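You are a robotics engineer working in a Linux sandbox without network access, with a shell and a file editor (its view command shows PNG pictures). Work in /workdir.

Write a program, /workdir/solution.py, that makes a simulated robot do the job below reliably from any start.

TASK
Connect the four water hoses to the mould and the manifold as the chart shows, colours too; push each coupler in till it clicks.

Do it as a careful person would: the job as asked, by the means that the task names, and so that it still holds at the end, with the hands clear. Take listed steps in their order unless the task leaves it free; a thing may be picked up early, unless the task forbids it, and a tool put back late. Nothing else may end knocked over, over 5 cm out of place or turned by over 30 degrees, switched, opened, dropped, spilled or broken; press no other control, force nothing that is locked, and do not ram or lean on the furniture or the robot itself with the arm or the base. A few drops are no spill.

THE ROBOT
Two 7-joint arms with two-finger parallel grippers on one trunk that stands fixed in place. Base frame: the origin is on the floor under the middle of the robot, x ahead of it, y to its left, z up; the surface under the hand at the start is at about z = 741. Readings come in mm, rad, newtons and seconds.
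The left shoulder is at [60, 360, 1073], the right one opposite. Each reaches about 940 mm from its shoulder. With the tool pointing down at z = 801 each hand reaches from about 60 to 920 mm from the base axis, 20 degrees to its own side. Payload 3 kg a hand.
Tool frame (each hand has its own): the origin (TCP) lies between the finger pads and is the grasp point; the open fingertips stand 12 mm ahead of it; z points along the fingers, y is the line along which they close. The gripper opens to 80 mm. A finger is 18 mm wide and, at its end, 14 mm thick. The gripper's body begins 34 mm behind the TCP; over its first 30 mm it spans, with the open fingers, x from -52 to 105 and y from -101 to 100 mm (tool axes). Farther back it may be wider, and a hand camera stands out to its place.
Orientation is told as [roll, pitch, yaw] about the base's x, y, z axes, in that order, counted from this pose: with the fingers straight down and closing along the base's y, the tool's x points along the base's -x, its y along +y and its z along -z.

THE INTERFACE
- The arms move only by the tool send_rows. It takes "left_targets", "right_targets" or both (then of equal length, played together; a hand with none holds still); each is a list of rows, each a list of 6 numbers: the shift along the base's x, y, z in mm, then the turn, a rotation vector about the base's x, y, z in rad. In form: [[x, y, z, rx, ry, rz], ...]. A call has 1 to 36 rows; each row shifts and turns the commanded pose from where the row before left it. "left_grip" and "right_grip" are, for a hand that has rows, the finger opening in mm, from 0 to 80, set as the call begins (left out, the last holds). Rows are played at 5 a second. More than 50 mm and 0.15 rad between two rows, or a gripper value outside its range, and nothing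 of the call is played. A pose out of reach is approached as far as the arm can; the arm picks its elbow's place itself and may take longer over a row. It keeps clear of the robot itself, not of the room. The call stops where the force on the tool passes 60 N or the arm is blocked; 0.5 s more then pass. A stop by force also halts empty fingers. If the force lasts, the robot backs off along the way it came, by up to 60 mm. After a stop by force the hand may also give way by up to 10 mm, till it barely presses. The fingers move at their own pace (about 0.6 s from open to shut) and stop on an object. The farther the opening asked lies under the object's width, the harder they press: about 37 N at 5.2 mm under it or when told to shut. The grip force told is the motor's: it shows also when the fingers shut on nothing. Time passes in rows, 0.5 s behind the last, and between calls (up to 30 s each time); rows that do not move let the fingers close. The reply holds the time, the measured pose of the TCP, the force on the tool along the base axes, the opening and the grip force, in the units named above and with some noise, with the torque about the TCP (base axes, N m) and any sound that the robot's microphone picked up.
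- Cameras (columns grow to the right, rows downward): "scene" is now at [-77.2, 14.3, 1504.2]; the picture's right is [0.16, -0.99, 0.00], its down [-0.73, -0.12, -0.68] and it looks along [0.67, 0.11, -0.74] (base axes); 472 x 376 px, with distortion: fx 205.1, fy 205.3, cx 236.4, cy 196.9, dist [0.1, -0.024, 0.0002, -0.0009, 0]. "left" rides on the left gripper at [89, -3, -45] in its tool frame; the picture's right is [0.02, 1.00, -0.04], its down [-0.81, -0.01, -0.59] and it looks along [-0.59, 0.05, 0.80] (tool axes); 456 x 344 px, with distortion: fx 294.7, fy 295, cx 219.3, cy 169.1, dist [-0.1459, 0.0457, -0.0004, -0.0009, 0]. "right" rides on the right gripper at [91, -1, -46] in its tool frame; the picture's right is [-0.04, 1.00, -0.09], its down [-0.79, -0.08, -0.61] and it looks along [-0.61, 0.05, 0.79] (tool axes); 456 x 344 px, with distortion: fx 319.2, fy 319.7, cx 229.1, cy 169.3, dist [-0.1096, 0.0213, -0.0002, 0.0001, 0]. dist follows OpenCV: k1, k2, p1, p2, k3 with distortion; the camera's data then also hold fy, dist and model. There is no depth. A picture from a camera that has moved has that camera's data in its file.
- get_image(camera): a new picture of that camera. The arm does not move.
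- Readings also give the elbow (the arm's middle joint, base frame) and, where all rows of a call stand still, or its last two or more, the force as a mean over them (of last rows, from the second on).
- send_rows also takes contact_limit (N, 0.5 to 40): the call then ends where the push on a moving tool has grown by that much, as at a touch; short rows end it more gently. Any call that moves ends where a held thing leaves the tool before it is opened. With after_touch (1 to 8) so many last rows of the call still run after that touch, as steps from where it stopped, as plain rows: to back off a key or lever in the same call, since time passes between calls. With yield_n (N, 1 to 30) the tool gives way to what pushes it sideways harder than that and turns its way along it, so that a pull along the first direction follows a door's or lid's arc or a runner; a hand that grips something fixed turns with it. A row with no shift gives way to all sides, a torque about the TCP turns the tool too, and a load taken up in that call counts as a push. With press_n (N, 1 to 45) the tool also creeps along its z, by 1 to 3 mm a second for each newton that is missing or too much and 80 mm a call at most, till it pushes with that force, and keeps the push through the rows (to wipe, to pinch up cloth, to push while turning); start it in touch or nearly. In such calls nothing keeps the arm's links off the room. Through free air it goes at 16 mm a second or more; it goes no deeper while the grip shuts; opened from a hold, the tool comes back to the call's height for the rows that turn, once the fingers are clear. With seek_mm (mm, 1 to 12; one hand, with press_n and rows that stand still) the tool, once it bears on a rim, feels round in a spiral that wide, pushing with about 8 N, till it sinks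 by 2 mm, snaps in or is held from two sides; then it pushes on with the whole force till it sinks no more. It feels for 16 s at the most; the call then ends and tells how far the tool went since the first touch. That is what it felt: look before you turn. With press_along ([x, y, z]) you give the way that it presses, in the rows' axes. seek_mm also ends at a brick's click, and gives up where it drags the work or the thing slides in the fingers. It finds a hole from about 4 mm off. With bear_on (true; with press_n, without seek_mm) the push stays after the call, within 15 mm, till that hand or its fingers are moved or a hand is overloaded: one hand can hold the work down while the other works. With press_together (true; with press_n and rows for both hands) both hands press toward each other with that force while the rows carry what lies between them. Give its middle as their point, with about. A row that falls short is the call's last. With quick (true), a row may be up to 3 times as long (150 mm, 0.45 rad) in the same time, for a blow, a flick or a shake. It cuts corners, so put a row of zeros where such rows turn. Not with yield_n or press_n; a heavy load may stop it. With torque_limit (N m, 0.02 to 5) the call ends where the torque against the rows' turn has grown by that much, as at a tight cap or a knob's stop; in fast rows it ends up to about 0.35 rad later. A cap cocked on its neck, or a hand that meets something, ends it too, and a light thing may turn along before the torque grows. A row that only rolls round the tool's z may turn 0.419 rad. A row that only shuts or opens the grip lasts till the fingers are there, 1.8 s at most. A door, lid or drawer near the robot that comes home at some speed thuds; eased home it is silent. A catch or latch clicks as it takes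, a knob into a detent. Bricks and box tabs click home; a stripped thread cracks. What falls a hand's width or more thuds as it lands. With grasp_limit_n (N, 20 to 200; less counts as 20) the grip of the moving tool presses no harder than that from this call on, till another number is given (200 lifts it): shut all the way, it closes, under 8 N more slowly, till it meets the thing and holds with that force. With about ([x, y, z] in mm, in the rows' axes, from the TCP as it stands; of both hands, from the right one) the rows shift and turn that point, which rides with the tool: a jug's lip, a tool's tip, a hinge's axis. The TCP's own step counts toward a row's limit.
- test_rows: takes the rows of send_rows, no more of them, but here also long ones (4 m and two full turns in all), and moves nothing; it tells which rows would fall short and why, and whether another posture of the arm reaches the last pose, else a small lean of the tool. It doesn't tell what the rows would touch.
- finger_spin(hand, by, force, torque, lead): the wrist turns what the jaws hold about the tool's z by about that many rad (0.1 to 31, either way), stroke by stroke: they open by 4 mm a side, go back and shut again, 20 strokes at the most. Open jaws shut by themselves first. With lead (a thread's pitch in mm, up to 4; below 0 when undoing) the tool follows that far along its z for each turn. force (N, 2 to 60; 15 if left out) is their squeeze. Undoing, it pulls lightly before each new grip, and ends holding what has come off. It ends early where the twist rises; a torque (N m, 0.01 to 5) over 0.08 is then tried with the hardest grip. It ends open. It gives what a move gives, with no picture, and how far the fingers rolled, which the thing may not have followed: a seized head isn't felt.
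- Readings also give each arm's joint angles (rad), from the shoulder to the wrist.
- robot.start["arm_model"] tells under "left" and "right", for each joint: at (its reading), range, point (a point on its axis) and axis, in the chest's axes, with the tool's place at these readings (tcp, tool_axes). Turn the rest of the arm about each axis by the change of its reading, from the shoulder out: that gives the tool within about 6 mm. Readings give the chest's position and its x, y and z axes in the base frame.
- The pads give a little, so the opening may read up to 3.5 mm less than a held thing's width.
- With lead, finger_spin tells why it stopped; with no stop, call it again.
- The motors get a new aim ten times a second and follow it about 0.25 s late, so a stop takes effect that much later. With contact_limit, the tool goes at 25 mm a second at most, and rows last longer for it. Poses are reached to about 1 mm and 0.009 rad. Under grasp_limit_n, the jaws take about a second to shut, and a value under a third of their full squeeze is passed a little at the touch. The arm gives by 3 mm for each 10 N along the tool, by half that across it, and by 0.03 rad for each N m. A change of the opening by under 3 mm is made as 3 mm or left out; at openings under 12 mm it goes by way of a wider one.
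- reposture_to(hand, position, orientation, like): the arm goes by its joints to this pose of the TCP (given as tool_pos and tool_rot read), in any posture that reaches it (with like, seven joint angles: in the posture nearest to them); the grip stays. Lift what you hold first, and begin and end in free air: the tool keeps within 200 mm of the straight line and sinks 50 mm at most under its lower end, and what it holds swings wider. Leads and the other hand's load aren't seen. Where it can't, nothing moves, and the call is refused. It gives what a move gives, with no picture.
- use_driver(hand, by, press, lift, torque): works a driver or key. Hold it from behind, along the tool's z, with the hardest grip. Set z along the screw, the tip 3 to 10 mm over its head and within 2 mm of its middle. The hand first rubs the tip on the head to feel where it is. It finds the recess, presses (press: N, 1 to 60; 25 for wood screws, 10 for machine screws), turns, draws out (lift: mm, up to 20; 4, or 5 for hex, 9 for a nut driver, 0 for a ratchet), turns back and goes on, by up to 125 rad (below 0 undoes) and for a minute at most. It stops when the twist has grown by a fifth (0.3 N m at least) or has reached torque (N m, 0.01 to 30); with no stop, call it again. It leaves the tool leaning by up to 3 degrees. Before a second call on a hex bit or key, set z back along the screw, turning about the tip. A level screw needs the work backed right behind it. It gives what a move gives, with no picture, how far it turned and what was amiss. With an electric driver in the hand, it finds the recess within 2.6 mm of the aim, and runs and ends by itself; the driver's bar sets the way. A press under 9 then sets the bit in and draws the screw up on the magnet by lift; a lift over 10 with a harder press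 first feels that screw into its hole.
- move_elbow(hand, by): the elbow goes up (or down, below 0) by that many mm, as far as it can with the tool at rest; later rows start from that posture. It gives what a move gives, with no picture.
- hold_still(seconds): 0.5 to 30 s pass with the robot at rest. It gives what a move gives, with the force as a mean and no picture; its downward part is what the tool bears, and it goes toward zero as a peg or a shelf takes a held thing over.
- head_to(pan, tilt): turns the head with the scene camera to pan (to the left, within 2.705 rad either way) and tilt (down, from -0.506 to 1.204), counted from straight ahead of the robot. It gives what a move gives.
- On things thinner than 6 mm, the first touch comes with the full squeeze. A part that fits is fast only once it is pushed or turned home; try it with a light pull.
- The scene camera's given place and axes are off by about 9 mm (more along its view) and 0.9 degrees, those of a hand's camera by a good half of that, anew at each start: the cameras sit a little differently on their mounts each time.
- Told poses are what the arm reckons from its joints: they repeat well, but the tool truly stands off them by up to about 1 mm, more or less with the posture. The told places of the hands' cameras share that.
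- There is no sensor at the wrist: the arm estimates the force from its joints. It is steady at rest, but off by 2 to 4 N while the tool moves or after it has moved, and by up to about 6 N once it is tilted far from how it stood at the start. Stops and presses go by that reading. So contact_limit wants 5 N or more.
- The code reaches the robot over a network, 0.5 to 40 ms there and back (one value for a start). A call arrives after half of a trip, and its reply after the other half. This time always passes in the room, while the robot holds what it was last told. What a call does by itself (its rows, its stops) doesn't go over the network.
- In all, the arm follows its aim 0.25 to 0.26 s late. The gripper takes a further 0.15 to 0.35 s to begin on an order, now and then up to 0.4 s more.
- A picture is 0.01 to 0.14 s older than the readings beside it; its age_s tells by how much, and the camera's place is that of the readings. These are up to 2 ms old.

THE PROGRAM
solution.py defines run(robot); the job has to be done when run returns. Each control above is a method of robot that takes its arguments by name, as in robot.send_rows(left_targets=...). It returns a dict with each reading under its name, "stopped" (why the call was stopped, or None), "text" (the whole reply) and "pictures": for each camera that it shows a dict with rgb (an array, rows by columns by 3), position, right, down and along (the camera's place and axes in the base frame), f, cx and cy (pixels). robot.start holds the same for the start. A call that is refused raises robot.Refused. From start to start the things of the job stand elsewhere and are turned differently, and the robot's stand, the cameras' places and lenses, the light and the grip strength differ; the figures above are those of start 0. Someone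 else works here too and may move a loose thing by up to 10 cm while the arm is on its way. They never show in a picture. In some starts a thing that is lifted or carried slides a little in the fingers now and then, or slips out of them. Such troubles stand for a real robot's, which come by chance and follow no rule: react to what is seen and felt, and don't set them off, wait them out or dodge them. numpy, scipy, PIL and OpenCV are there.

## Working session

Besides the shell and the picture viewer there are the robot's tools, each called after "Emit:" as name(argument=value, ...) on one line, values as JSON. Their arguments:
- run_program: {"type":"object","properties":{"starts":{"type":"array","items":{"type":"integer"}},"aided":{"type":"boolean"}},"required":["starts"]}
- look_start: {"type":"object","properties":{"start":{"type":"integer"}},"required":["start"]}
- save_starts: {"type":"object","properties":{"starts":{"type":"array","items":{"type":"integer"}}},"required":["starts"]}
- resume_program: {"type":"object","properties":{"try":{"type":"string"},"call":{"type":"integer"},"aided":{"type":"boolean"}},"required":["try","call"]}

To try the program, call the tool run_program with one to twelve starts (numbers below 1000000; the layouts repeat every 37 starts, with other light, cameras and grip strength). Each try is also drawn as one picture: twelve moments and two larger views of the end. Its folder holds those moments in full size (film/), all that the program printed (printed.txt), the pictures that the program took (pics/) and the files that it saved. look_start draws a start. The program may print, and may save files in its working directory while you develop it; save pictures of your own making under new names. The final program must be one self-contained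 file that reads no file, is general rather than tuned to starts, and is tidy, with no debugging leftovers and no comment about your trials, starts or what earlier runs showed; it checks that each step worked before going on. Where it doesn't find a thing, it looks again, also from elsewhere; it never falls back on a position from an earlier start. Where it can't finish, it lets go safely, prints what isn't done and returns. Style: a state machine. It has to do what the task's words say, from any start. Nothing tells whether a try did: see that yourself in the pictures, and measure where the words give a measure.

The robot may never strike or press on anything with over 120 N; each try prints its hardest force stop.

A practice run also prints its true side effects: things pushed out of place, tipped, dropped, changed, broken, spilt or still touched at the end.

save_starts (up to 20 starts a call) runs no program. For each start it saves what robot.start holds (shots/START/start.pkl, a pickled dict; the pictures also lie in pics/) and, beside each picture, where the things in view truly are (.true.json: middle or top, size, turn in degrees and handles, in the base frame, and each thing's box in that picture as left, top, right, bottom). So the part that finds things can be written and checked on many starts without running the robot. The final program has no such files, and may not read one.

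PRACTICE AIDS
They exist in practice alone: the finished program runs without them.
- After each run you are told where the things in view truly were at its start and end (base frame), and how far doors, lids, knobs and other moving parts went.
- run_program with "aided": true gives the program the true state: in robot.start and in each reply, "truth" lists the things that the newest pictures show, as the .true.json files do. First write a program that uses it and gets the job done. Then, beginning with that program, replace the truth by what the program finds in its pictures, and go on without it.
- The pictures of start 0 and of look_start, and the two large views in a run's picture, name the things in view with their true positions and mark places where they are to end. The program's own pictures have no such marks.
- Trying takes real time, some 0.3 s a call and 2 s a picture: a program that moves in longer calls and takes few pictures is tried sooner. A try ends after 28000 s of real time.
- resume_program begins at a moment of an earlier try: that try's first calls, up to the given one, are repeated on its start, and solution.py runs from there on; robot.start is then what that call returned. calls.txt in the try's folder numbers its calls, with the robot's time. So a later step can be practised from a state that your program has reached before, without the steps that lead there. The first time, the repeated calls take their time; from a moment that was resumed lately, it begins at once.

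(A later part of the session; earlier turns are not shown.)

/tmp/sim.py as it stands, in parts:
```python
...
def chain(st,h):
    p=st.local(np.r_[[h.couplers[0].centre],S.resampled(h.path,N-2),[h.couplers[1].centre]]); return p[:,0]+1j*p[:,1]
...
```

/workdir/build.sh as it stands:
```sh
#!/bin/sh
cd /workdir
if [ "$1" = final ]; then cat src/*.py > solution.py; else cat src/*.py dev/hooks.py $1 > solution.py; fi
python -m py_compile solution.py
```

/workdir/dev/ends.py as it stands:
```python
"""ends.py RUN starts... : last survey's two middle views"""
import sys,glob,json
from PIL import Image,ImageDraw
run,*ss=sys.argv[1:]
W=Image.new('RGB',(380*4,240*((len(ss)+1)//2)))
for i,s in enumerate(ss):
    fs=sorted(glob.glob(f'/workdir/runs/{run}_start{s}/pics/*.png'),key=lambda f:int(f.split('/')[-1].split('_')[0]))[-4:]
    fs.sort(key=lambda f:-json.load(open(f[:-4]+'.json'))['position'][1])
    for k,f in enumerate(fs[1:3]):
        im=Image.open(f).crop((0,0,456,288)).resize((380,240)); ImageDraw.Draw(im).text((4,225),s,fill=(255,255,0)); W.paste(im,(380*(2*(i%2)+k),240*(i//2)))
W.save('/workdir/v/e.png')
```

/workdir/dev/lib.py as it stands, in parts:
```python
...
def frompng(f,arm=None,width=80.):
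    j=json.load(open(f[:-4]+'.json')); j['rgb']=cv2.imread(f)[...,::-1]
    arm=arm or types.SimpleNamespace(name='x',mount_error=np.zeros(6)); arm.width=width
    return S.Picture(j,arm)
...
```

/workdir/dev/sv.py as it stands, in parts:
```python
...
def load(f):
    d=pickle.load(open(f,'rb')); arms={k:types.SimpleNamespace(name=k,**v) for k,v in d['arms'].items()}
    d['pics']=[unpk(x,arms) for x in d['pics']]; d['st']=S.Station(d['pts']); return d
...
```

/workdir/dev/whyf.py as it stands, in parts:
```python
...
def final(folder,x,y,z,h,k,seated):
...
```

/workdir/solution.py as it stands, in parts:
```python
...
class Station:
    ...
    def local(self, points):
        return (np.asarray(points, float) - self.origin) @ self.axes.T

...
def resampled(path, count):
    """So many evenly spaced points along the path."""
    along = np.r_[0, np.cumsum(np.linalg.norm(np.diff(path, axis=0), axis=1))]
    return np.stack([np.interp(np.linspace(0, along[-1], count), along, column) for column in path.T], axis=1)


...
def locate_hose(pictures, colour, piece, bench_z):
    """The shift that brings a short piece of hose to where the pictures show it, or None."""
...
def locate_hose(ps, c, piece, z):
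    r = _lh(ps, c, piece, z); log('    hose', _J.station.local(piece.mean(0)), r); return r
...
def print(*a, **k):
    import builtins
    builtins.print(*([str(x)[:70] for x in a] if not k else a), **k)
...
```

Emit:
run_program(starts=[615,689,726,132,96])

```text
start 615: the program ran to its end; ended at 1156 s after 635 calls; force stops 0; side effects: none; picture: runs/048_start615/film.png
truly, at the start (base frame, mm): blue water hose middle [693.0, 127.0, 739.0]; blue hose coupler middle [706.0, 347.0, 742.0], turned 5.0 degrees; blue hose coupler middle [612.0, -77.0, 742.0], turned 145.0 degrees; red water hose middle [602.0, 105.0, 746.0]; red hose coupler middle [525.0, 313.0, 743.0], turned 34.0 degrees; red hose coupler middle [645.0, -115.0, 744.0], turned -176.0 degrees; black water hose middle [530.0, 299.0, 739.0]; black hose coupler middle [626.0, 358.0, 742.0], turned -82.0 degrees; black hose coupler middle [643.0, 312.0, 742.0], turned -60.0 degrees; black water hose middle [538.0, -247.0, 739.0]; black hose coupler middle [656.0, -186.0, 742.0], turned -85.0 degrees; black hose coupler middle [634.0, -335.0, 742.0], turned -108.0 degrees
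truly, at the end (base frame, mm): blue water hose middle [609.0, 57.0, 770.0]; blue hose coupler middle [710.0, 178.0, 786.0], turned -87.0 degrees; blue hose coupler middle [722.0, -54.0, 786.0], turned -87.0 degrees; red water hose middle [608.0, -25.0, 766.0]; red hose coupler middle [715.0, 82.0, 786.0], turned -87.0 degrees; red hose coupler middle [725.0, -120.0, 786.0], turned -87.0 degrees; black water hose middle [596.0, 268.0, 775.0]; black hose coupler middle [703.0, 322.0, 786.0], turned -87.0 degrees; black hose coupler middle [708.0, 226.0, 786.0], turned -87.0 degrees; black water hose middle [602.0, 197.0, 773.0]; black hose coupler middle [706.0, 274.0, 786.0], turned -87.0 degrees; black hose coupler middle [713.0, 130.0, 786.0], turned -87.0 degrees
All four hoses are connected.

start 689: the program ran to its end; ended at 1256 s after 651 calls; force stops 0; side effects: none; picture: runs/048_start689/film.png
truly, at the start (base frame, mm): blue water hose middle [710.0, 128.0, 739.0]; blue hose coupler middle [706.0, 347.0, 742.0], turned 6.0 degrees; blue hose coupler middle [613.0, -47.0, 742.0], turned 116.0 degrees; red water hose middle [621.0, 117.0, 745.0]; red hose coupler middle [508.0, 296.0, 743.0], turned 60.0 degrees; red hose coupler middle [638.0, -100.0, 744.0], turned 166.0 degrees; black water hose middle [528.0, 297.0, 739.0]; black hose coupler middle [621.0, 345.0, 742.0], turned -90.0 degrees; black hose coupler middle [643.0, 312.0, 742.0], turned -60.0 degrees; black water hose middle [536.0, -247.0, 739.0]; black hose coupler middle [656.0, -185.0, 742.0], turned -85.0 degrees; black hose coupler middle [631.0, -334.0, 742.0], turned -105.0 degrees
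truly, at the end (base frame, mm): blue water hose middle [608.0, 57.0, 768.0]; blue hose coupler middle [710.0, 178.0, 786.0], turned -87.0 degrees; blue hose coupler middle [722.0, -54.0, 786.0], turned -87.0 degrees; red water hose middle [609.0, -24.0, 763.0]; red hose coupler middle [715.0, 82.0, 786.0], turned -87.0 degrees; red hose coupler middle [725.0, -120.0, 786.0], turned -87.0 degrees; black water hose middle [596.0, 268.0, 774.0]; black hose coupler middle [703.0, 322.0, 786.0], turned -87.0 degrees; black hose coupler middle [708.0, 226.0, 786.0], turned -87.0 degrees; black water hose middle [603.0, 197.0, 771.0]; black hose coupler middle [706.0, 274.0, 786.0], turned -87.0 degrees; black hose coupler middle [713.0, 130.0, 786.0], turned -87.0 degrees
All four hoses are connected.

start 726: the program ran to its end; ended at 1231 s after 651 calls; force stops 0; side effects: none; picture: runs/048_start726/film.png
truly, at the start (base frame, mm): blue water hose middle [709.0, 129.0, 739.0]; blue hose coupler middle [706.0, 348.0, 742.0], turned 6.0 degrees; blue hose coupler middle [612.0, -49.0, 742.0], turned 119.0 degrees; red water hose middle [620.0, 116.0, 744.0]; red hose coupler middle [513.0, 304.0, 743.0], turned 50.0 degrees; red hose coupler middle [638.0, -100.0, 744.0], turned 168.0 degrees; black water hose middle [528.0, 297.0, 739.0]; black hose coupler middle [621.0, 345.0, 742.0], turned -90.0 degrees; black hose coupler middle [643.0, 312.0, 742.0], turned -61.0 degrees; black water hose middle [537.0, -247.0, 739.0]; black hose coupler middle [656.0, -185.0, 742.0], turned -85.0 degrees; black hose coupler middle [632.0, -334.0, 742.0], turned -107.0 degrees
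truly, at the end (base frame, mm): blue water hose middle [608.0, 57.0, 769.0]; blue hose coupler middle [710.0, 178.0, 786.0], turned -87.0 degrees; blue hose coupler middle [722.0, -54.0, 786.0], turned -87.0 degrees; red water hose middle [609.0, -24.0, 764.0]; red hose coupler middle [715.0, 82.0, 786.0], turned -87.0 degrees; red hose coupler middle [725.0, -120.0, 786.0], turned -87.0 degrees; black water hose middle [596.0, 268.0, 775.0]; black hose coupler middle [703.0, 322.0, 786.0], turned -87.0 degrees; black hose coupler middle [708.0, 226.0, 786.0], turned -87.0 degrees; black water hose middle [602.0, 196.0, 772.0]; black hose coupler middle [706.0, 274.0, 786.0], turned -87.0 degrees; black hose coupler middle [713.0, 130.0, 786.0], turned -87.0 degrees
All four hoses are connected.

start 132: the program ran to its end; ended at 1190 s after 627 calls; force stops 0; side effects: none; picture: runs/048_start132/film.png
truly, at the start (base frame, mm): blue water hose middle [488.0, -87.0, 741.0]; blue hose coupler middle [555.0, 116.0, 744.0], turned -33.0 degrees; blue hose coupler middle [528.0, -297.0, 744.0], turned -156.0 degrees; red water hose middle [467.0, 54.0, 747.0]; red hose coupler middle [513.0, 262.0, 745.0], turned -27.0 degrees; red hose coupler middle [526.0, -152.0, 744.0], turned -153.0 degrees; black water hose middle [503.0, 239.0, 741.0]; black hose coupler middle [608.0, 294.0, 744.0], turned -87.0 degrees; black hose coupler middle [617.0, 205.0, 744.0], turned -84.0 degrees; black water hose middle [549.0, -414.0, 741.0]; black hose coupler middle [666.0, -384.0, 744.0], turned -101.0 degrees; black hose coupler middle [646.0, -496.0, 744.0], turned -110.0 degrees
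truly, at the end (base frame, mm): blue water hose middle [462.0, -128.0, 767.0]; blue hose coupler middle [577.0, -19.0, 788.0], turned -95.0 degrees; blue hose coupler middle [559.0, -252.0, 788.0], turned -94.0 degrees; red water hose middle [450.0, -208.0, 769.0]; red hose coupler middle [570.0, -115.0, 788.0], turned -94.0 degrees; red hose coupler middle [554.0, -317.0, 788.0], turned -94.0 degrees; black water hose middle [475.0, 84.0, 776.0]; black hose coupler middle [588.0, 124.0, 788.0], turned -94.0 degrees; black hose coupler middle [581.0, 29.0, 788.0], turned -94.0 degrees; black water hose middle [472.0, 12.0, 774.0]; black hose coupler middle [585.0, 76.0, 788.0], turned -94.0 degrees; black hose coupler middle [573.0, -67.0, 788.0], turned -95.0 degrees
All four hoses are connected.

start 96: the program ran to its end; ended at 995 s after 538 calls; force stops 0; side effects: none; picture: runs/048_start96/film.png
truly, at the start (base frame, mm): blue water hose middle [638.0, 26.0, 735.0]; blue hose coupler middle [606.0, 234.0, 739.0], turned 35.0 degrees; blue hose coupler middle [697.0, -177.0, 739.0], turned -144.0 degrees; red water hose middle [579.0, 60.0, 738.0]; red hose coupler middle [499.0, 264.0, 739.0], turned 26.0 degrees; red hose coupler middle [550.0, -140.0, 739.0], turned 139.0 degrees; black water hose middle [542.0, 286.0, 742.0]; black hose coupler middle [640.0, 351.0, 739.0], turned -76.0 degrees; black hose coupler middle [661.0, 265.0, 739.0], turned -85.0 degrees; black water hose middle [710.0, -337.0, 736.0]; black hose coupler middle [784.0, -238.0, 739.0], turned -63.0 degrees; black hose coupler middle [840.0, -359.0, 739.0], turned -80.0 degrees
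truly, at the end (base frame, mm): blue water hose middle [603.0, -5.0, 762.0]; blue hose coupler middle [707.0, 116.0, 782.0], turned -89.0 degrees; blue hose coupler middle [713.0, -117.0, 782.0], turned -89.0 degrees; red water hose middle [600.0, -85.0, 765.0]; red hose coupler middle [710.0, 20.0, 782.0], turned -89.0 degrees; red hose coupler middle [715.0, -183.0, 782.0], turned -89.0 degrees; black water hose middle [595.0, 208.0, 775.0]; black hose coupler middle [704.0, 259.0, 782.0], turned -89.0 degrees; black hose coupler middle [706.0, 164.0, 782.0], turned -89.0 degrees; black water hose middle [599.0, 136.0, 770.0]; black hose coupler middle [705.0, 211.0, 782.0], turned -89.0 degrees; black hose coupler middle [708.0, 68.0, 782.0], turned -89.0 degrees
All four hoses are connected.
```

```bash
cd /workdir && for s in 615 689 726 132 96; do echo == $s; grep -E "choose.*(blue|red)|RAISED|END" runs/048_start$s/log.txt | cut -d' ' -f5- | cut -c1-150; done; ./build.sh final; awk 'length>120' src/*.py; cp solution.py /tmp/sol_049_final.py; rm -rf /tmp/src_049; cp -r src /tmp/src_049; ls runs | sed 's/.*start//' | sort -un | tr '\n' ' '
```

```text
== 615
right blue node 2 anchor None port None cost 2.1 lean -28 skew 0 route [ -60 -227]@-180 [-130 -227]@-180
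right red node 0 anchor None port 7 cost 1.4 lean 25 skew 0 route [-137 -315]@-85 [-250 -319]@-85 [-250 -422]@-43 [-130 -322]@0
left red node 0 anchor 7 port 5 cost 0.9 lean 25 skew 0 route [-171    2]@87 [-171    6]@87 [-130 -120]@0 [-130 -120]@0
left blue node 7 anchor None port None cost 2.4 lean -28 skew 0 route [-77 -66]@180 [-130  -66]@180
right blue node 7 anchor None port None cost 2.4 lean 0 skew 0 route [-150  -58]@-107 [-150  -58]@-107 [-150  -58]@-107 [-206  -58]@-105 [-313  -88]@-
right blue node 0 anchor None port 6 cost 0.5 lean 25 skew 0 route [-225 -339]@-100 [-226 -343]@-100 [-190 -356]@-50 [-130 -256]@-0
left blue node 0 anchor 6 port 3 cost 0.4 lean 25 skew 0 route [-223   50]@87 [-223   54]@87 [-130  -24]@-0 [-130  -24]@-0
0 seated 8
== 689
right blue node 12 anchor None port None cost 2.2 lean -28 skew 0 route [ -30 -220]@-180 [-130 -220]@-180
right red node 0 anchor None port 7 cost 1.7 lean 25 skew 0 route [-129 -314]@-78 [-130 -318]@-78 [-130 -424]@-0 [-130 -324]@-0
left red node 0 anchor 7 port 5 cost 0.4 lean 25 skew 0 route [-128   -2]@72 [-130    2]@72 [-130 -120]@0 [-130 -120]@0
left blue node 6 anchor None port None cost 2.6 lean -28 skew 0 route [-69 -31]@180 [-130  -31]@180
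left blue node 3 anchor None port None cost 2.8 lean -15 skew 0 route [-88  63]@227 [-130   63]@227 [-130   63]@227 [-130   63]@229 [-196  147]@246 [-
left blue node 14 anchor None port 6 cost 0.8 lean 25 skew 0 route [-191 -103]@-78 [-190 -107]@-78 [-130 -358]@-39 [-130 -258]@-0
left blue node 0 anchor 6 port 3 cost 0.4 lean 25 skew 0 route [-173   74]@87 [-172   78]@87 [-130  -24]@0 [-130  -24]@0
0 seated 8
== 726
right blue node 2 anchor None port None cost 2.2 lean -28 skew 0 route [ -31 -219]@-180 [-130 -219]@-180
left red node 14 anchor None port 5 cost 1.0 lean 25 skew 0 route [-188  119]@102 [-250  123]@102 [-250   80]@51 [-130 -120]@0
right red node 0 anchor 5 port 7 cost 1.0 lean 25 skew 0 route [ -78 -269]@-26 [-130 -270]@-26 [-130 -323]@0 [-130 -323]@0
left blue node 8 anchor None port None cost 2.6 lean -28 skew 0 route [-69 -35]@180 [-130  -35]@180
left blue node 2 anchor None port None cost 3.3 lean 0 skew -25 route [-62  87]@201 [-130   87]@201 [-130   87]@226 [-130   87]@225 [-138  203]@248 [-
right blue node 14 anchor None port 6 cost 0.8 lean 25 skew 0 route [-174  -53]@-86 [-173  -57]@-86 [-130 -257]@0 [-130 -257]@0
left blue node 0 anchor 6 port 3 cost 0.4 lean 25 skew 0 route [-163   96]@87 [-163  100]@87 [-130  -24]@0 [-130  -24]@0
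0 seated 8
== 132
right red node 0 anchor None port None cost 1.9 lean 0 skew 50 route [ -56 -155]@-186 [-130 -159]@-186 [-130 -159]@-186 [-235 -159]@-226 [-207 -271]@-
right blue node 3 anchor None port None cost 2.8 lean -28 skew 0 route [ -63 -222]@-180 [-130 -222]@-180
right blue node 0 anchor None port 6 cost 1.8 lean 25 skew 0 route [-134 -321]@-78 [-133 -325]@-78 [-130 -457]@-78 [-130 -257]@-0
right blue node 0 anchor 6 port 3 cost 0.6 lean 25 skew 0 route [-95   6]@42 [-130    8]@42 [-130  -24]@0 [-130  -24]@0
right red node 14 anchor None port None cost 2.0 lean 25 skew 0 route [-177 -347]@-93 [-177 -351]@-93 [-177 -351]@-93 [-177 -351]@-93 [-163 -181]@-49 
right red node 14 anchor None port 7 cost 0.6 lean 25 skew 0 route [-168  -39]@-41 [-165  -42]@-41 [-310 -124]@-20 [-130 -324]@-0
left red node 0 anchor 7 port 5 cost 0.4 lean 25 skew 0 route [-250   -7]@102 [-251   -3]@102 [-130 -120]@0 [-130 -120]@0
0 seated 8
== 96
right blue node 4 anchor None port None cost 2.0 lean -28 skew 0 route [ -72 -206]@-180 [-130 -206]@-180
right blue node 14 anchor None port 6 cost 0.8 lean 25 skew 0 route [-125 -349]@-77 [-310 -353]@-77 [-310  -57]@-77 [-130 -257]@-0
left blue node 0 anchor 6 port 3 cost 0.4 lean 25 skew 0 route [-123   19]@43 [-130   21]@43 [-130  -24]@-0 [-130  -24]@-0
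right red node 0 anchor None port 7 cost 0.8 lean 25 skew 0 route [-179 -296]@-107 [-180 -299]@-107 [-190 -323]@-107 [-130 -323]@0
left red node 0 anchor 7 port 5 cost 0.5 lean 25 skew 0 route [-194   16]@88 [-194   20]@88 [-130 -120]@-0 [-130 -120]@-0
0 seated 8
0 1 2 3 4 5 6 7 8 9 10 11 12 13 14 15 16 17 18 19 20 21 22 23 24 25 26 27 28 29 30 31 32 33 34 35 36 37 38 39 40 41 42 43 44 45 47 48 49 50 51 52 54 55 56 57 58 59 60 62 63 66 68 69 70 71 72 73 74 75 78 80 81 82 83 86 89 90 92 93 94 95 96 97 108 111 117 119 126 130 131 132 134 154 163 168 171 179 216 253 321 358 398 400 401 402 403 407 481 482 486 488 492 493 498 503 504 512 516 517 594 595 596 600 601 602 605 606 607 615 617 627 652 689 726 
```

Emit:
run_program(starts=[740,749,756,758,759,760,761,763,764,766,767,769])

```text
start 740: the program ran to its end; ended at 951 s after 538 calls; force stops 0; side effects: none; picture: runs/049_start740/film.png
truly, at the start (base frame, mm): blue water hose middle [627.0, 68.0, 746.0]; blue hose coupler middle [595.0, 289.0, 749.0], turned 7.0 degrees; blue hose coupler middle [683.0, -149.0, 749.0], turned -164.0 degrees; red water hose middle [622.0, -71.0, 752.0]; red hose coupler middle [647.0, 148.0, 749.0], turned 9.0 degrees; red hose coupler middle [576.0, -290.0, 750.0], turned 176.0 degrees; black water hose middle [605.0, 401.0, 746.0]; black hose coupler middle [704.0, 462.0, 749.0], turned -83.0 degrees; black hose coupler middle [717.0, 402.0, 749.0], turned -64.0 degrees; black water hose middle [530.0, -274.0, 746.0]; black hose coupler middle [649.0, -255.0, 749.0], turned -103.0 degrees; black hose coupler middle [628.0, -343.0, 749.0], turned -103.0 degrees
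truly, at the end (base frame, mm): blue water hose middle [580.0, 9.0, 772.0]; blue hose coupler middle [687.0, 123.0, 793.0], turned -90.0 degrees; blue hose coupler middle [686.0, -110.0, 793.0], turned -90.0 degrees; red water hose middle [574.0, -74.0, 776.0]; red hose coupler middle [687.0, 27.0, 793.0], turned -90.0 degrees; red hose coupler middle [686.0, -176.0, 793.0], turned -90.0 degrees; black water hose middle [577.0, 218.0, 781.0]; black hose coupler middle [687.0, 267.0, 793.0], turned -90.0 degrees; black hose coupler middle [687.0, 171.0, 793.0], turned -90.0 degrees; black water hose middle [580.0, 147.0, 778.0]; black hose coupler middle [687.0, 219.0, 793.0], turned -90.0 degrees; black hose coupler middle [687.0, 75.0, 793.0], turned -90.0 degrees
All four hoses are connected.

start 749: the program ran to its end; ended at 977 s after 518 calls; force stops 0; side effects: none; picture: runs/049_start749/film.png
truly, at the start (base frame, mm): blue water hose middle [652.0, -122.0, 747.0]; blue hose coupler middle [690.0, 96.0, 751.0], turned -13.0 degrees; blue hose coupler middle [671.0, -342.0, 751.0], turned -168.0 degrees; red water hose middle [580.0, -75.0, 747.0]; red hose coupler middle [598.0, 147.0, 751.0], turned -9.0 degrees; red hose coupler middle [605.0, -296.0, 751.0], turned -169.0 degrees; black water hose middle [654.0, 298.0, 747.0]; black hose coupler middle [788.0, 337.0, 751.0], turned -94.0 degrees; black hose coupler middle [714.0, 175.0, 751.0], turned -130.0 degrees; black water hose middle [645.0, -422.0, 747.0]; black hose coupler middle [758.0, -379.0, 751.0], turned -93.0 degrees; black hose coupler middle [749.0, -499.0, 751.0], turned -109.0 degrees
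truly, at the end (base frame, mm): blue water hose middle [617.0, -134.0, 777.0]; red water hose middle [605.0, -213.0, 772.0]; red hose coupler middle [705.0, -327.0, 794.0], turned -96.0 degrees; black water hose middle [637.0, 76.0, 782.0]; black hose coupler middle [751.0, 114.0, 794.0], turned -96.0 degrees; black water hose middle [632.0, 5.0, 781.0]; black hose coupler middle [746.0, 66.0, 794.0], turned -96.0 degrees; black hose coupler middle [731.0, -77.0, 794.0], turned -96.0 degrees
All four hoses are connected.

start 756: the program ran to its end; ended at 1147 s after 622 calls; force stops 0; side effects: none; picture: runs/049_start756/film.png
truly, at the start (base frame, mm): blue water hose middle [425.0, 59.0, 753.0]; blue hose coupler middle [470.0, 260.0, 756.0], turned -29.0 degrees; blue hose coupler middle [529.0, -110.0, 756.0], turned -122.0 degrees; red water hose middle [380.0, 55.0, 753.0]; red hose coupler middle [443.0, 260.0, 756.0], turned -29.0 degrees; red hose coupler middle [409.0, -160.0, 756.0], turned -163.0 degrees; black water hose middle [637.0, 410.0, 753.0]; black hose coupler middle [756.0, 424.0, 756.0], turned -110.0 degrees; black hose coupler middle [719.0, 308.0, 756.0], turned -123.0 degrees; black water hose middle [549.0, -359.0, 753.0]; black hose coupler middle [622.0, -265.0, 756.0], turned -65.0 degrees; black hose coupler middle [677.0, -362.0, 756.0], turned -70.0 degrees
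truly, at the end (base frame, mm): blue water hose middle [501.0, -13.0, 779.0]; blue hose coupler middle [616.0, 95.0, 800.0], turned -94.0 degrees; blue hose coupler middle [599.0, -137.0, 800.0], turned -94.0 degrees; red water hose middle [490.0, -94.0, 782.0]; red hose coupler middle [609.0, 0.0, 800.0], turned -94.0 degrees; red hose coupler middle [595.0, -203.0, 800.0], turned -94.0 degrees; black water hose middle [513.0, 198.0, 788.0]; black hose coupler middle [625.0, 239.0, 800.0], turned -94.0 degrees; black hose coupler middle [619.0, 143.0, 800.0], turned -94.0 degrees; black water hose middle [511.0, 126.0, 785.0]; black hose coupler middle [622.0, 191.0, 800.0], turned -94.0 degrees; black hose coupler middle [612.0, 48.0, 800.0], turned -94.0 degrees
All four hoses are connected.

start 758: the program ran to its end; ended at 959 s after 545 calls; force stops 0; side effects: none; picture: runs/049_start758/film.png
truly, at the start (base frame, mm): blue water hose middle [566.0, -155.0, 736.0]; blue hose coupler middle [631.0, 51.0, 740.0], turned -29.0 degrees; blue hose coupler middle [593.0, -369.0, 740.0], turned -164.0 degrees; red water hose middle [636.0, -278.0, 736.0]; red hose coupler middle [678.0, -59.0, 740.0], turned -3.0 degrees; red hose coupler middle [543.0, -478.0, 740.0], turned 141.0 degrees; black water hose middle [613.0, 220.0, 737.0]; black hose coupler middle [724.0, 208.0, 740.0], turned -121.0 degrees; black hose coupler middle [709.0, 162.0, 740.0], turned -97.0 degrees; black water hose middle [658.0, -464.0, 737.0]; black hose coupler middle [775.0, -532.0, 740.0], turned -136.0 degrees; black hose coupler middle [643.0, -578.0, 740.0], turned -160.0 degrees
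truly, at the end (base frame, mm): blue water hose middle [601.0, -191.0, 760.0]; blue hose coupler middle [719.0, -87.0, 783.0], turned -96.0 degrees; blue hose coupler middle [694.0, -319.0, 783.0], turned -96.0 degrees; red water hose middle [586.0, -273.0, 766.0]; red hose coupler middle [709.0, -183.0, 783.0], turned -96.0 degrees; red hose coupler middle [687.0, -385.0, 783.0], turned -96.0 degrees; black water hose middle [620.0, 19.0, 773.0]; black hose coupler middle [734.0, 56.0, 783.0], turned -96.0 degrees; black hose coupler middle [724.0, -40.0, 783.0], turned -96.0 degrees; black water hose middle [620.0, -52.0, 768.0]; black hose coupler middle [729.0, 8.0, 783.0], turned -96.0 degrees
Setback: the right hand did not arrive (stopped in row 5 (right hand): the held thing left the tool; the commanded pose is now the measured one)
All four hoses are connected.

start 759: the program ran to its end; ended at 1123 s after 647 calls; force stops 0; side effects: none; picture: runs/049_start759/film.png
truly, at the start (base frame, mm): blue water hose middle [397.0, 160.0, 736.0]; blue hose coupler middle [489.0, 358.0, 740.0], turned -37.0 degrees; blue hose coupler middle [381.0, -58.0, 740.0], turned -175.0 degrees; red water hose middle [491.0, 60.0, 736.0]; red hose coupler middle [499.0, 283.0, 740.0], turned -5.0 degrees; red hose coupler middle [527.0, -159.0, 740.0], turned -166.0 degrees; black water hose middle [635.0, 363.0, 736.0]; black hose coupler middle [709.0, 448.0, 740.0], turned -61.0 degrees; black hose coupler middle [735.0, 412.0, 740.0], turned -40.0 degrees; black water hose middle [411.0, -343.0, 736.0]; black hose coupler middle [423.0, -227.0, 740.0], turned -25.0 degrees; black hose coupler middle [495.0, -258.0, 740.0], turned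 -26.0 degrees; water chart middle [900.0, 191.0, 856.0], turned -78.0 degrees
truly, at the end (base frame, mm): blue water hose middle [478.0, 0.0, 765.0]; blue hose coupler middle [588.0, 114.0, 783.0], turned -91.0 degrees; blue hose coupler middle [583.0, -119.0, 783.0], turned -91.0 degrees; red water hose middle [473.0, -81.0, 761.0]; red hose coupler middle [586.0, 18.0, 783.0], turned -91.0 degrees; red hose coupler middle [582.0, -185.0, 783.0], turned -91.0 degrees; black water hose middle [481.0, 212.0, 771.0]; black hose coupler middle [591.0, 258.0, 783.0], turned -91.0 degrees; black hose coupler middle [589.0, 162.0, 783.0], turned -91.0 degrees; black water hose middle [482.0, 140.0, 769.0]; black hose coupler middle [590.0, 210.0, 783.0], turned -91.0 degrees; black hose coupler middle [587.0, 66.0, 783.0], turned -91.0 degrees
Setback: the left hand did not arrive (stopped in row 4 (left hand): the held thing left the tool; the commanded pose is now the measured one)
All four hoses are connected.

start 760: the program ran to its end; ended at 1152 s after 666 calls; force stops 0; side effects: none; picture: runs/049_start760/film.png
truly, at the start (base frame, mm): blue water hose middle [522.0, -16.0, 746.0]; blue hose coupler middle [442.0, 193.0, 749.0], turned 22.0 degrees; blue hose coupler middle [628.0, -212.0, 749.0], turned -146.0 degrees; red water hose middle [541.0, 38.0, 750.0]; red hose coupler middle [632.0, 240.0, 750.0], turned -21.0 degrees; red hose coupler middle [505.0, -178.0, 749.0], turned -177.0 degrees; black water hose middle [584.0, 116.0, 749.0]; black hose coupler middle [680.0, 172.0, 749.0], turned -84.0 degrees; black hose coupler middle [704.0, 103.0, 749.0], turned -76.0 degrees; black water hose middle [648.0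, -410.0, 746.0]; black hose coupler middle [754.0, -353.0, 749.0], turned -86.0 degrees; black hose coupler middle [762.0, -464.0, 749.0], turned -96.0 degrees
truly, at the end (base frame, mm): blue water hose middle [614.0, -129.0, 775.0]; blue hose coupler middle [717.0, -9.0, 793.0], turned -88.0 degrees; blue hose coupler middle [726.0, -242.0, 793.0], turned -88.0 degrees; red water hose middle [614.0, -211.0, 770.0]; red hose coupler middle [721.0, -105.0, 793.0], turned -88.0 degrees; red hose coupler middle [729.0, -308.0, 793.0], turned -88.0 degrees; black water hose middle [604.0, 82.0, 781.0]; black hose coupler middle [712.0, 135.0, 793.0], turned -88.0 degrees; black hose coupler middle [716.0, 39.0, 793.0], turned -88.0 degrees; black water hose middle [610.0, 10.0, 779.0]; black hose coupler middle [714.0, 87.0, 793.0], turned -88.0 degrees; black hose coupler middle [719.0, -57.0, 793.0], turned -88.0 degrees
Setback: the fingers closed to 0.0 mm
Setback: the fingers closed to 0.0 mm
Setback: the fingers closed to 0.0 mm
Setback: the fingers closed to 0.0 mm
All four hoses are connected.

start 761: the program ran to its end; ended at 1517 s after 825 calls; force stops 0; side effects: none; picture: runs/049_start761/film.png
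truly, at the start (base frame, mm): blue water hose middle [488.0, -87.0, 741.0]; blue hose coupler middle [555.0, 117.0, 744.0], turned -33.0 degrees; blue hose coupler middle [528.0, -297.0, 744.0], turned -156.0 degrees; red water hose middle [466.0, 54.0, 747.0]; red hose coupler middle [513.0, 262.0, 745.0], turned -27.0 degrees; red hose coupler middle [527.0, -151.0, 744.0], turned -153.0 degrees; black water hose middle [503.0, 239.0, 741.0]; black hose coupler middle [608.0, 294.0, 744.0], turned -87.0 degrees; black hose coupler middle [617.0, 205.0, 744.0], turned -84.0 degrees; black water hose middle [549.0, -414.0, 741.0]; black hose coupler middle [667.0, -384.0, 744.0], turned -100.0 degrees; black hose coupler middle [646.0, -496.0, 744.0], turned -110.0 degrees
truly, at the end (base frame, mm): blue water hose middle [461.0, -127.0, 767.0]; blue hose coupler middle [577.0, -19.0, 788.0], turned -94.0 degrees; blue hose coupler middle [559.0, -252.0, 788.0], turned -95.0 degrees; red water hose middle [450.0, -207.0, 770.0]; red hose coupler middle [570.0, -115.0, 788.0], turned -94.0 degrees; red hose coupler middle [554.0, -317.0, 788.0], turned -94.0 degrees; black water hose middle [475.0, 84.0, 775.0]; black hose coupler middle [588.0, 124.0, 788.0], turned -94.0 degrees; black hose coupler middle [581.0, 29.0, 788.0], turned -94.0 degrees; black water hose middle [473.0, 13.0, 773.0]; black hose coupler middle [585.0, 76.0, 788.0], turned -94.0 degrees; black hose coupler middle [573.0, -67.0, 788.0], turned -95.0 degrees
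Setback: the left hand did not arrive (stopped in row 3 (left hand): the held thing left the tool; the commanded pose is now the measured one)
All four hoses are connected.

start 763: the program ran to its end; ended at 1158 s after 589 calls; force stops 0; side effects: none; picture: runs/049_start763/film.png
truly, at the start (base frame, mm): blue water hose middle [709.0, 129.0, 739.0]; blue hose coupler middle [706.0, 348.0, 742.0], turned 6.0 degrees; blue hose coupler middle [612.0, -50.0, 742.0], turned 120.0 degrees; red water hose middle [619.0, 116.0, 745.0]; red hose coupler middle [512.0, 302.0, 743.0], turned 53.0 degrees; red hose coupler middle [638.0, -101.0, 744.0], turned 168.0 degrees; black water hose middle [528.0, 296.0, 739.0]; black hose coupler middle [622.0, 346.0, 742.0], turned -88.0 degrees; black hose coupler middle [643.0, 312.0, 742.0], turned -61.0 degrees; black water hose middle [537.0, -247.0, 739.0]; black hose coupler middle [656.0, -185.0, 742.0], turned -85.0 degrees; black hose coupler middle [633.0, -334.0, 742.0], turned -107.0 degrees
truly, at the end (base frame, mm): blue water hose middle [608.0, 57.0, 768.0]; blue hose coupler middle [710.0, 178.0, 786.0], turned -87.0 degrees; red water hose middle [609.0, -25.0, 764.0]; black water hose middle [596.0, 268.0, 774.0]; black hose coupler middle [703.0, 322.0, 786.0], turned -87.0 degrees; black hose coupler middle [708.0, 226.0, 786.0], turned -87.0 degrees; black water hose middle [603.0, 196.0, 772.0]; black hose coupler middle [706.0, 274.0, 786.0], turned -87.0 degrees; black hose coupler middle [713.0, 130.0, 786.0], turned -87.0 degrees
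All four hoses are connected.

start 764: the program ran to its end; ended at 940 s after 517 calls; force stops 0; side effects: none; picture: runs/049_start764/film.png
truly, at the start (base frame, mm): blue water hose middle [542.0, 86.0, 746.0]; blue hose coupler middle [561.0, 306.0, 750.0], turned -13.0 degrees; blue hose coupler middle [576.0, -134.0, 750.0], turned -166.0 degrees; red water hose middle [548.0, -27.0, 749.0]; red hose coupler middle [634.0, 177.0, 750.0], turned -26.0 degrees; red hose coupler middle [502.0, -244.0, 750.0], turned 167.0 degrees; black water hose middle [685.0, 356.0, 746.0]; black hose coupler middle [801.0, 405.0, 750.0], turned -82.0 degrees; black hose coupler middle [784.0, 347.0, 750.0], turned -66.0 degrees; black water hose middle [520.0, -341.0, 746.0]; black hose coupler middle [649.0, -313.0, 750.0], turned -99.0 degrees; black hose coupler middle [598.0, -437.0, 750.0], turned -113.0 degrees
truly, at the end (base frame, mm): blue water hose middle [535.0, -48.0, 771.0]; blue hose coupler middle [650.0, 57.0, 793.0], turned -94.0 degrees; blue hose coupler middle [633.0, -176.0, 793.0], turned -94.0 degrees; red water hose middle [524.0, -132.0, 775.0]; red hose coupler middle [643.0, -39.0, 793.0], turned -94.0 degrees; red hose coupler middle [628.0, -241.0, 793.0], turned -94.0 degrees; black water hose middle [547.0, 160.0, 781.0]; black hose coupler middle [660.0, 200.0, 793.0], turned -94.0 degrees; black hose coupler middle [653.0, 105.0, 793.0], turned -94.0 degrees; black water hose middle [545.0, 89.0, 778.0]; black hose coupler middle [656.0, 153.0, 793.0], turned -94.0 degrees; black hose coupler middle [646.0, 9.0, 793.0], turned -94.0 degrees
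All four hoses are connected.

start 766: the program ran to its end; ended at 866 s after 496 calls; force stops 0; side effects: none; picture: runs/049_start766/film.png
truly, at the start (base frame, mm): blue water hose middle [559.0, -66.0, 750.0]; blue hose coupler middle [527.0, 156.0, 754.0], turned 10.0 degrees; blue hose coupler middle [598.0, -286.0, 754.0], turned -173.0 degrees; red water hose middle [396.0, -38.0, 745.0]; red hose coupler middle [450.0, 170.0, 754.0], turned -27.0 degrees; red hose coupler middle [440.0, -247.0, 754.0], turned -155.0 degrees; black water hose middle [526.0, 236.0, 750.0]; black hose coupler middle [600.0, 331.0, 754.0], turned -63.0 degrees; black hose coupler middle [654.0, 231.0, 754.0], turned -73.0 degrees; black water hose middle [647.0, -458.0, 750.0]; black hose coupler middle [764.0, -420.0, 754.0], turned -94.0 degrees; black hose coupler middle [752.0, -507.0, 754.0], turned -90.0 degrees
truly, at the end (base frame, mm): blue water hose middle [571.0, -122.0, 776.0]; blue hose coupler middle [686.0, -14.0, 797.0], turned -94.0 degrees; blue hose coupler middle [670.0, -247.0, 797.0], turned -94.0 degrees; red water hose middle [560.0, -205.0, 779.0]; red hose coupler middle [679.0, -110.0, 797.0], turned -94.0 degrees; red hose coupler middle [665.0, -312.0, 797.0], turned -94.0 degrees; black water hose middle [583.0, 89.0, 785.0]; black hose coupler middle [696.0, 129.0, 797.0], turned -94.0 degrees; black hose coupler middle [689.0, 34.0, 797.0], turned -94.0 degrees; black water hose middle [581.0, 17.0, 782.0]; black hose coupler middle [693.0, 82.0, 797.0], turned -94.0 degrees; black hose coupler middle [683.0, -62.0, 797.0], turned -94.0 degrees
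All four hoses are connected.

start 767: the program ran to its end; ended at 865 s after 491 calls; force stops 0; side effects: none; picture: runs/049_start767/film.png
truly, at the start (base frame, mm): blue water hose middle [544.0, 19.0, 738.0]; blue hose coupler middle [574.0, 242.0, 742.0], turned -4.0 degrees; blue hose coupler middle [495.0, -199.0, 742.0], turned 160.0 degrees; red water hose middle [461.0, -33.0, 738.0]; red hose coupler middle [501.0, 187.0, 742.0], turned -8.0 degrees; red hose coupler middle [428.0, -255.0, 742.0], turned 170.0 degrees; black water hose middle [407.0, 362.0, 738.0]; black hose coupler middle [488.0, 454.0, 742.0], turned -66.0 degrees; black hose coupler middle [532.0, 346.0, 742.0], turned -75.0 degrees; black water hose middle [617.0, -303.0, 738.0]; black hose coupler middle [627.0, -161.0, 742.0], turned -20.0 degrees; black hose coupler middle [754.0, -297.0, 742.0], turned -66.0 degrees
truly, at the end (base frame, mm): blue water hose middle [532.0, -34.0, 764.0]; blue hose coupler middle [627.0, 94.0, 785.0], turned -85.0 degrees; blue hose coupler middle [649.0, -138.0, 785.0], turned -85.0 degrees; red water hose middle [534.0, -113.0, 767.0]; red hose coupler middle [636.0, -2.0, 785.0], turned -85.0 degrees; red hose coupler middle [655.0, -204.0, 785.0], turned -85.0 degrees; black water hose middle [509.0, 178.0, 774.0]; black hose coupler middle [614.0, 237.0, 785.0], turned -85.0 degrees; black hose coupler middle [623.0, 142.0, 785.0], turned -85.0 degrees; black water hose middle [519.0, 108.0, 771.0]; black hose coupler middle [618.0, 190.0, 785.0], turned -85.0 degrees; black hose coupler middle [632.0, 46.0, 785.0], turned -85.0 degrees
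All four hoses are connected.

start 769: the program ran to its end; ended at 949 s after 530 calls; force stops 0; side effects: none; picture: runs/049_start769/film.png
truly, at the start (base frame, mm): blue water hose middle [586.0, -45.0, 741.0]; blue hose coupler middle [690.0, 130.0, 745.0], turned -55.0 degrees; blue hose coupler middle [629.0, -245.0, 745.0], turned -142.0 degrees; red water hose middle [491.0, -53.0, 741.0]; red hose coupler middle [581.0, 132.0, 745.0], turned -41.0 degrees; red hose coupler middle [553.0, -240.0, 745.0], turned -136.0 degrees; black water hose middle [749.0, 324.0, 741.0]; black hose coupler middle [838.0, 377.0, 745.0], turned -88.0 degrees; black hose coupler middle [874.0, 320.0, 745.0], turned -78.0 degrees; black water hose middle [636.0, -318.0, 741.0]; black hose coupler middle [720.0, -209.0, 745.0], turned -71.0 degrees; black hose coupler middle [746.0, -341.0, 745.0], turned -86.0 degrees
truly, at the end (base frame, mm): blue water hose middle [638.0, -106.0, 768.0]; blue hose coupler middle [749.0, 7.0, 788.0], turned -92.0 degrees; red water hose middle [630.0, -187.0, 771.0]; red hose coupler middle [740.0, -292.0, 788.0], turned -92.0 degrees; black water hose middle [642.0, 105.0, 777.0]; black hose coupler middle [753.0, 151.0, 788.0], turned -92.0 degrees; black hose coupler middle [750.0, 55.0, 788.0], turned -92.0 degrees; black water hose middle [647.0, 14.0, 773.0]; black hose coupler middle [752.0, 103.0, 788.0], turned -92.0 degrees; black hose coupler middle [747.0, -41.0, 788.0], turned -92.0 degrees
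All four hoses are connected.
```

```bash
cd /workdir && python dev/ends.py 049 749 758 763 769 760 761; cat dev/fin.py; C=4 python dev/fin.py 049_start760 712 135 793 2 0 12
```

```text
"""fin.py FOLDER x1 y1 z heading_deg [first last] : survey mosaics of a final-build run (x1,y1,z = seated coupler in port 1)"""
import glob,json,sys
sys.path.insert(0,'/workdir/dev')
from offline import *
folder=sys.argv[1]; x,y,z,h=map(float,sys.argv[2:6]); lo,hi=map(int,sys.argv[6:8]) if sys.argv[6:] else (0,32)
inw=S.direction(h*DEG); left=np.cross(S.UP,inw)
st=S.Station(np.array([[x,y,z]+11.5*inw+(py-120)*left for py in (120,72,24,-24,-72,-120,-257,-323)]))
fs=sorted(glob.glob(f'/workdir/runs/{folder}/pics/*.png'),key=lambda f:int(f.split('/')[-1].split('_')[0]))
sv=[f for f in fs[20:] if json.load(open(f[:-4]+'.json'))['position'][2]>st.bench_z+390]
ims=[]
for i in range(0,len(sv)-3,4)[lo:hi]:
    ps=[frompng(f) for f in sv[i:i+4]]
    for p,f in zip(ps,sv[i:i+4]):
        a=ARMS['right' in f]; p.arm.__dict__.update(camera_axes=a.camera_axes,camera_place=a.camera_place)
    im=mosaic(dict(st=st,pics=ps,seated={})); cv2.putText(im,f"#{i//4} c{sv[i].split('/')[-1].split('_')[0]}",(4,24),0,.9,(0,255,255),2); ims.append(im)
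mont(ims,int(os.environ.get("C",4)),sc=1600/int(os.environ.get("C",4))/ims[0].shape[1])
```

View /workdir/v/e.png

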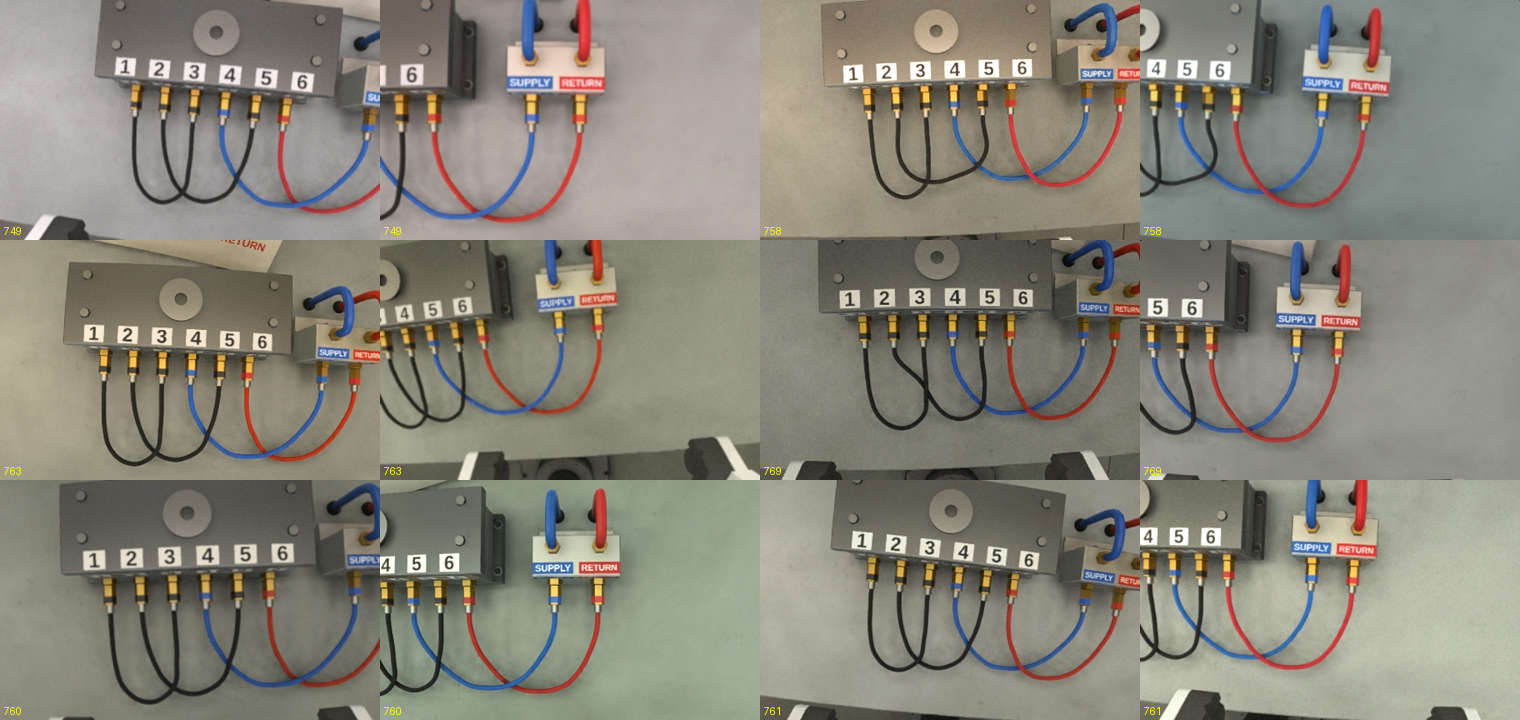

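View /workdir/v/m.png

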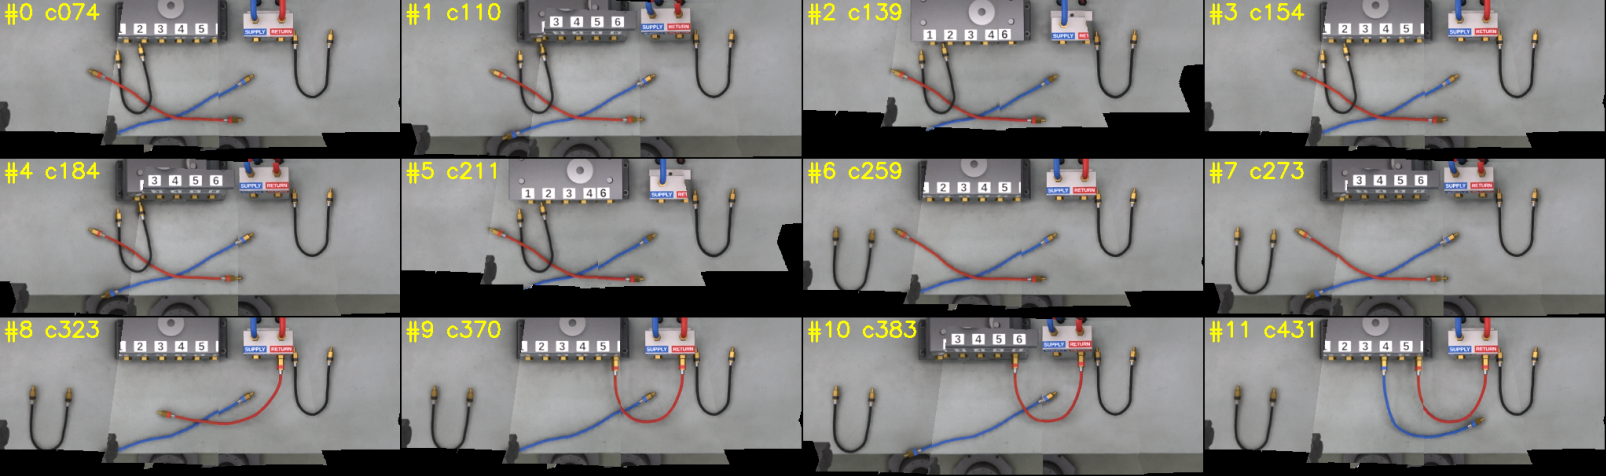

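```bash
cd /workdir && grep -n "def locate_hose" -A28 src/*.py | cut -d- -f3-; ./build.sh; cat > /tmp/t6.py <<'EOF'
import sys; sys.path.insert(0,'/workdir/dev')
from whyf import *
folder='049_start760'
fs=sorted(glob.glob(f'/workdir/runs/{folder}/pics/*.png'),key=lambda f:int(f.split('/')[-1].split('_')[0]))
d,J,Ps=final(folder,712,135,793,2,0,[])
st=d['st']
cl=[f for f in fs if 80<int(f.split('/')[-1].split('_')[0])<255 and json.load(open(f[:-4]+'.json'))['position'][2]<st.bench_z+390]
for f in cl: print(f.split('/')[-1],st.local(np.array(json.load(open(f[:-4]+'.json'))['position'])).round())
P=[P for P in Ps if P.hose.colour=='black' and P.chain.imag.mean()>0][0]
print([st.local(n).round() for n in P.nodes[5:10]])
for i in range(0,len(cl),2):
    ps=[frompng(f) for f in cl[i:i+2]]
    for p,f in zip(ps,cl[i:i+2]):
        a=ARMS['right' in f]; p.arm.__dict__.update(camera_axes=a.camera_axes,camera_place=a.camera_place)
    print(i,[S.locate_hose(ps,'black',S.resampled(P.nodes[n-1:n+2],9)[2:-2],st.bench_z) for n in (6,7,8)])
cv2.imwrite('/workdir/v/s.png',np.vstack([np.hstack([cv2.resize(cv2.imread(f),None,fx=.7,fy=.7) for f in cl[k::2]]) for k in (0,1)]))
EOF
python /tmp/t6.py; ./build.sh final; cmp solution.py /tmp/sol_049_final.py && echo same
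```

```text
src/55_survey.py:54:def locate_hose(pictures, colour, piece, bench_z):
    """The shift that brings a short piece of hose to where the pictures show it, or None."""
    across = unit(np.cross(UP, piece[-1] - piece[0]))
    lowest = bench_z + HOSE_RADIUS - piece[:, 2].mean()
    shifts = plane_grid(np.zeros(3), across, UP, np.arange(-18, 19), np.arange(max(lowest, -30), 30)).reshape(-1, 3)
    score = np.min([picture.sample(cv2.GaussianBlur(picture.maps[colour], (0, 0), 3.5), piece + shifts[:, None]).mean(1)
                    for picture in pictures], axis=0)
    return shifts[score.argmax()] if score.max() > 0.35 else None


def seat_gap(pictures, station, port, colour):
    """How far a coupler of this colour stands out from its seat in the port, and how clearly it shows (0 to 1)."""
    gaps = np.arange(-3, 15, 0.25)
    top = station.ports[port] + 7.5 * UP - HEX_FRONT * station.inward
    picture = max(pictures, key=lambda picture: unit(picture.centre - top)[2])

    def share(name, rear, front):
        strips = [plane_grid(top + aside * station.left, station.inward, -station.inward,
                             np.arange(rear, front, 0.5), gaps) for aside in (-5, 0, 5)]
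        return np.mean([picture.sample(picture.maps[name], strip).mean(1) for strip in strips], axis=0)

    score = (share("brass", BAND_FRONT, BAND_FRONT + 10) + share(colour, BAND_REAR + 2, BAND_FRONT - 2)
             - share("brass", BAND_REAR + 2, BAND_FRONT - 2)) / 2
    return gaps[score > score.max() - 0.03].mean(), score.max()


class Bench:
    """The couplers and hoses that pictures taken from above show."""

110_left.png [-112.  -59.  475.]
113_left.png [-69. 272. 473.]
118_right.png [ -67. -605.  475.]
229_left.png [-259.  164.  186.]
232_left.png [-201.  180.  186.]
[array([-178.,  138.,    4.]), array([-198.,  118.,    7.]), array([-200.,   92.,   15.]), array([-183.,   70.,   16.]), array([-156.,   62.,   15.])]
0 [array([-6.43815944,  2.74774508, -1.69181785]), array([-6.59956407, -2.33361395, -9.99319197]), array([ -2.68633644,  -4.21706017, -10.75858847])]
same
```

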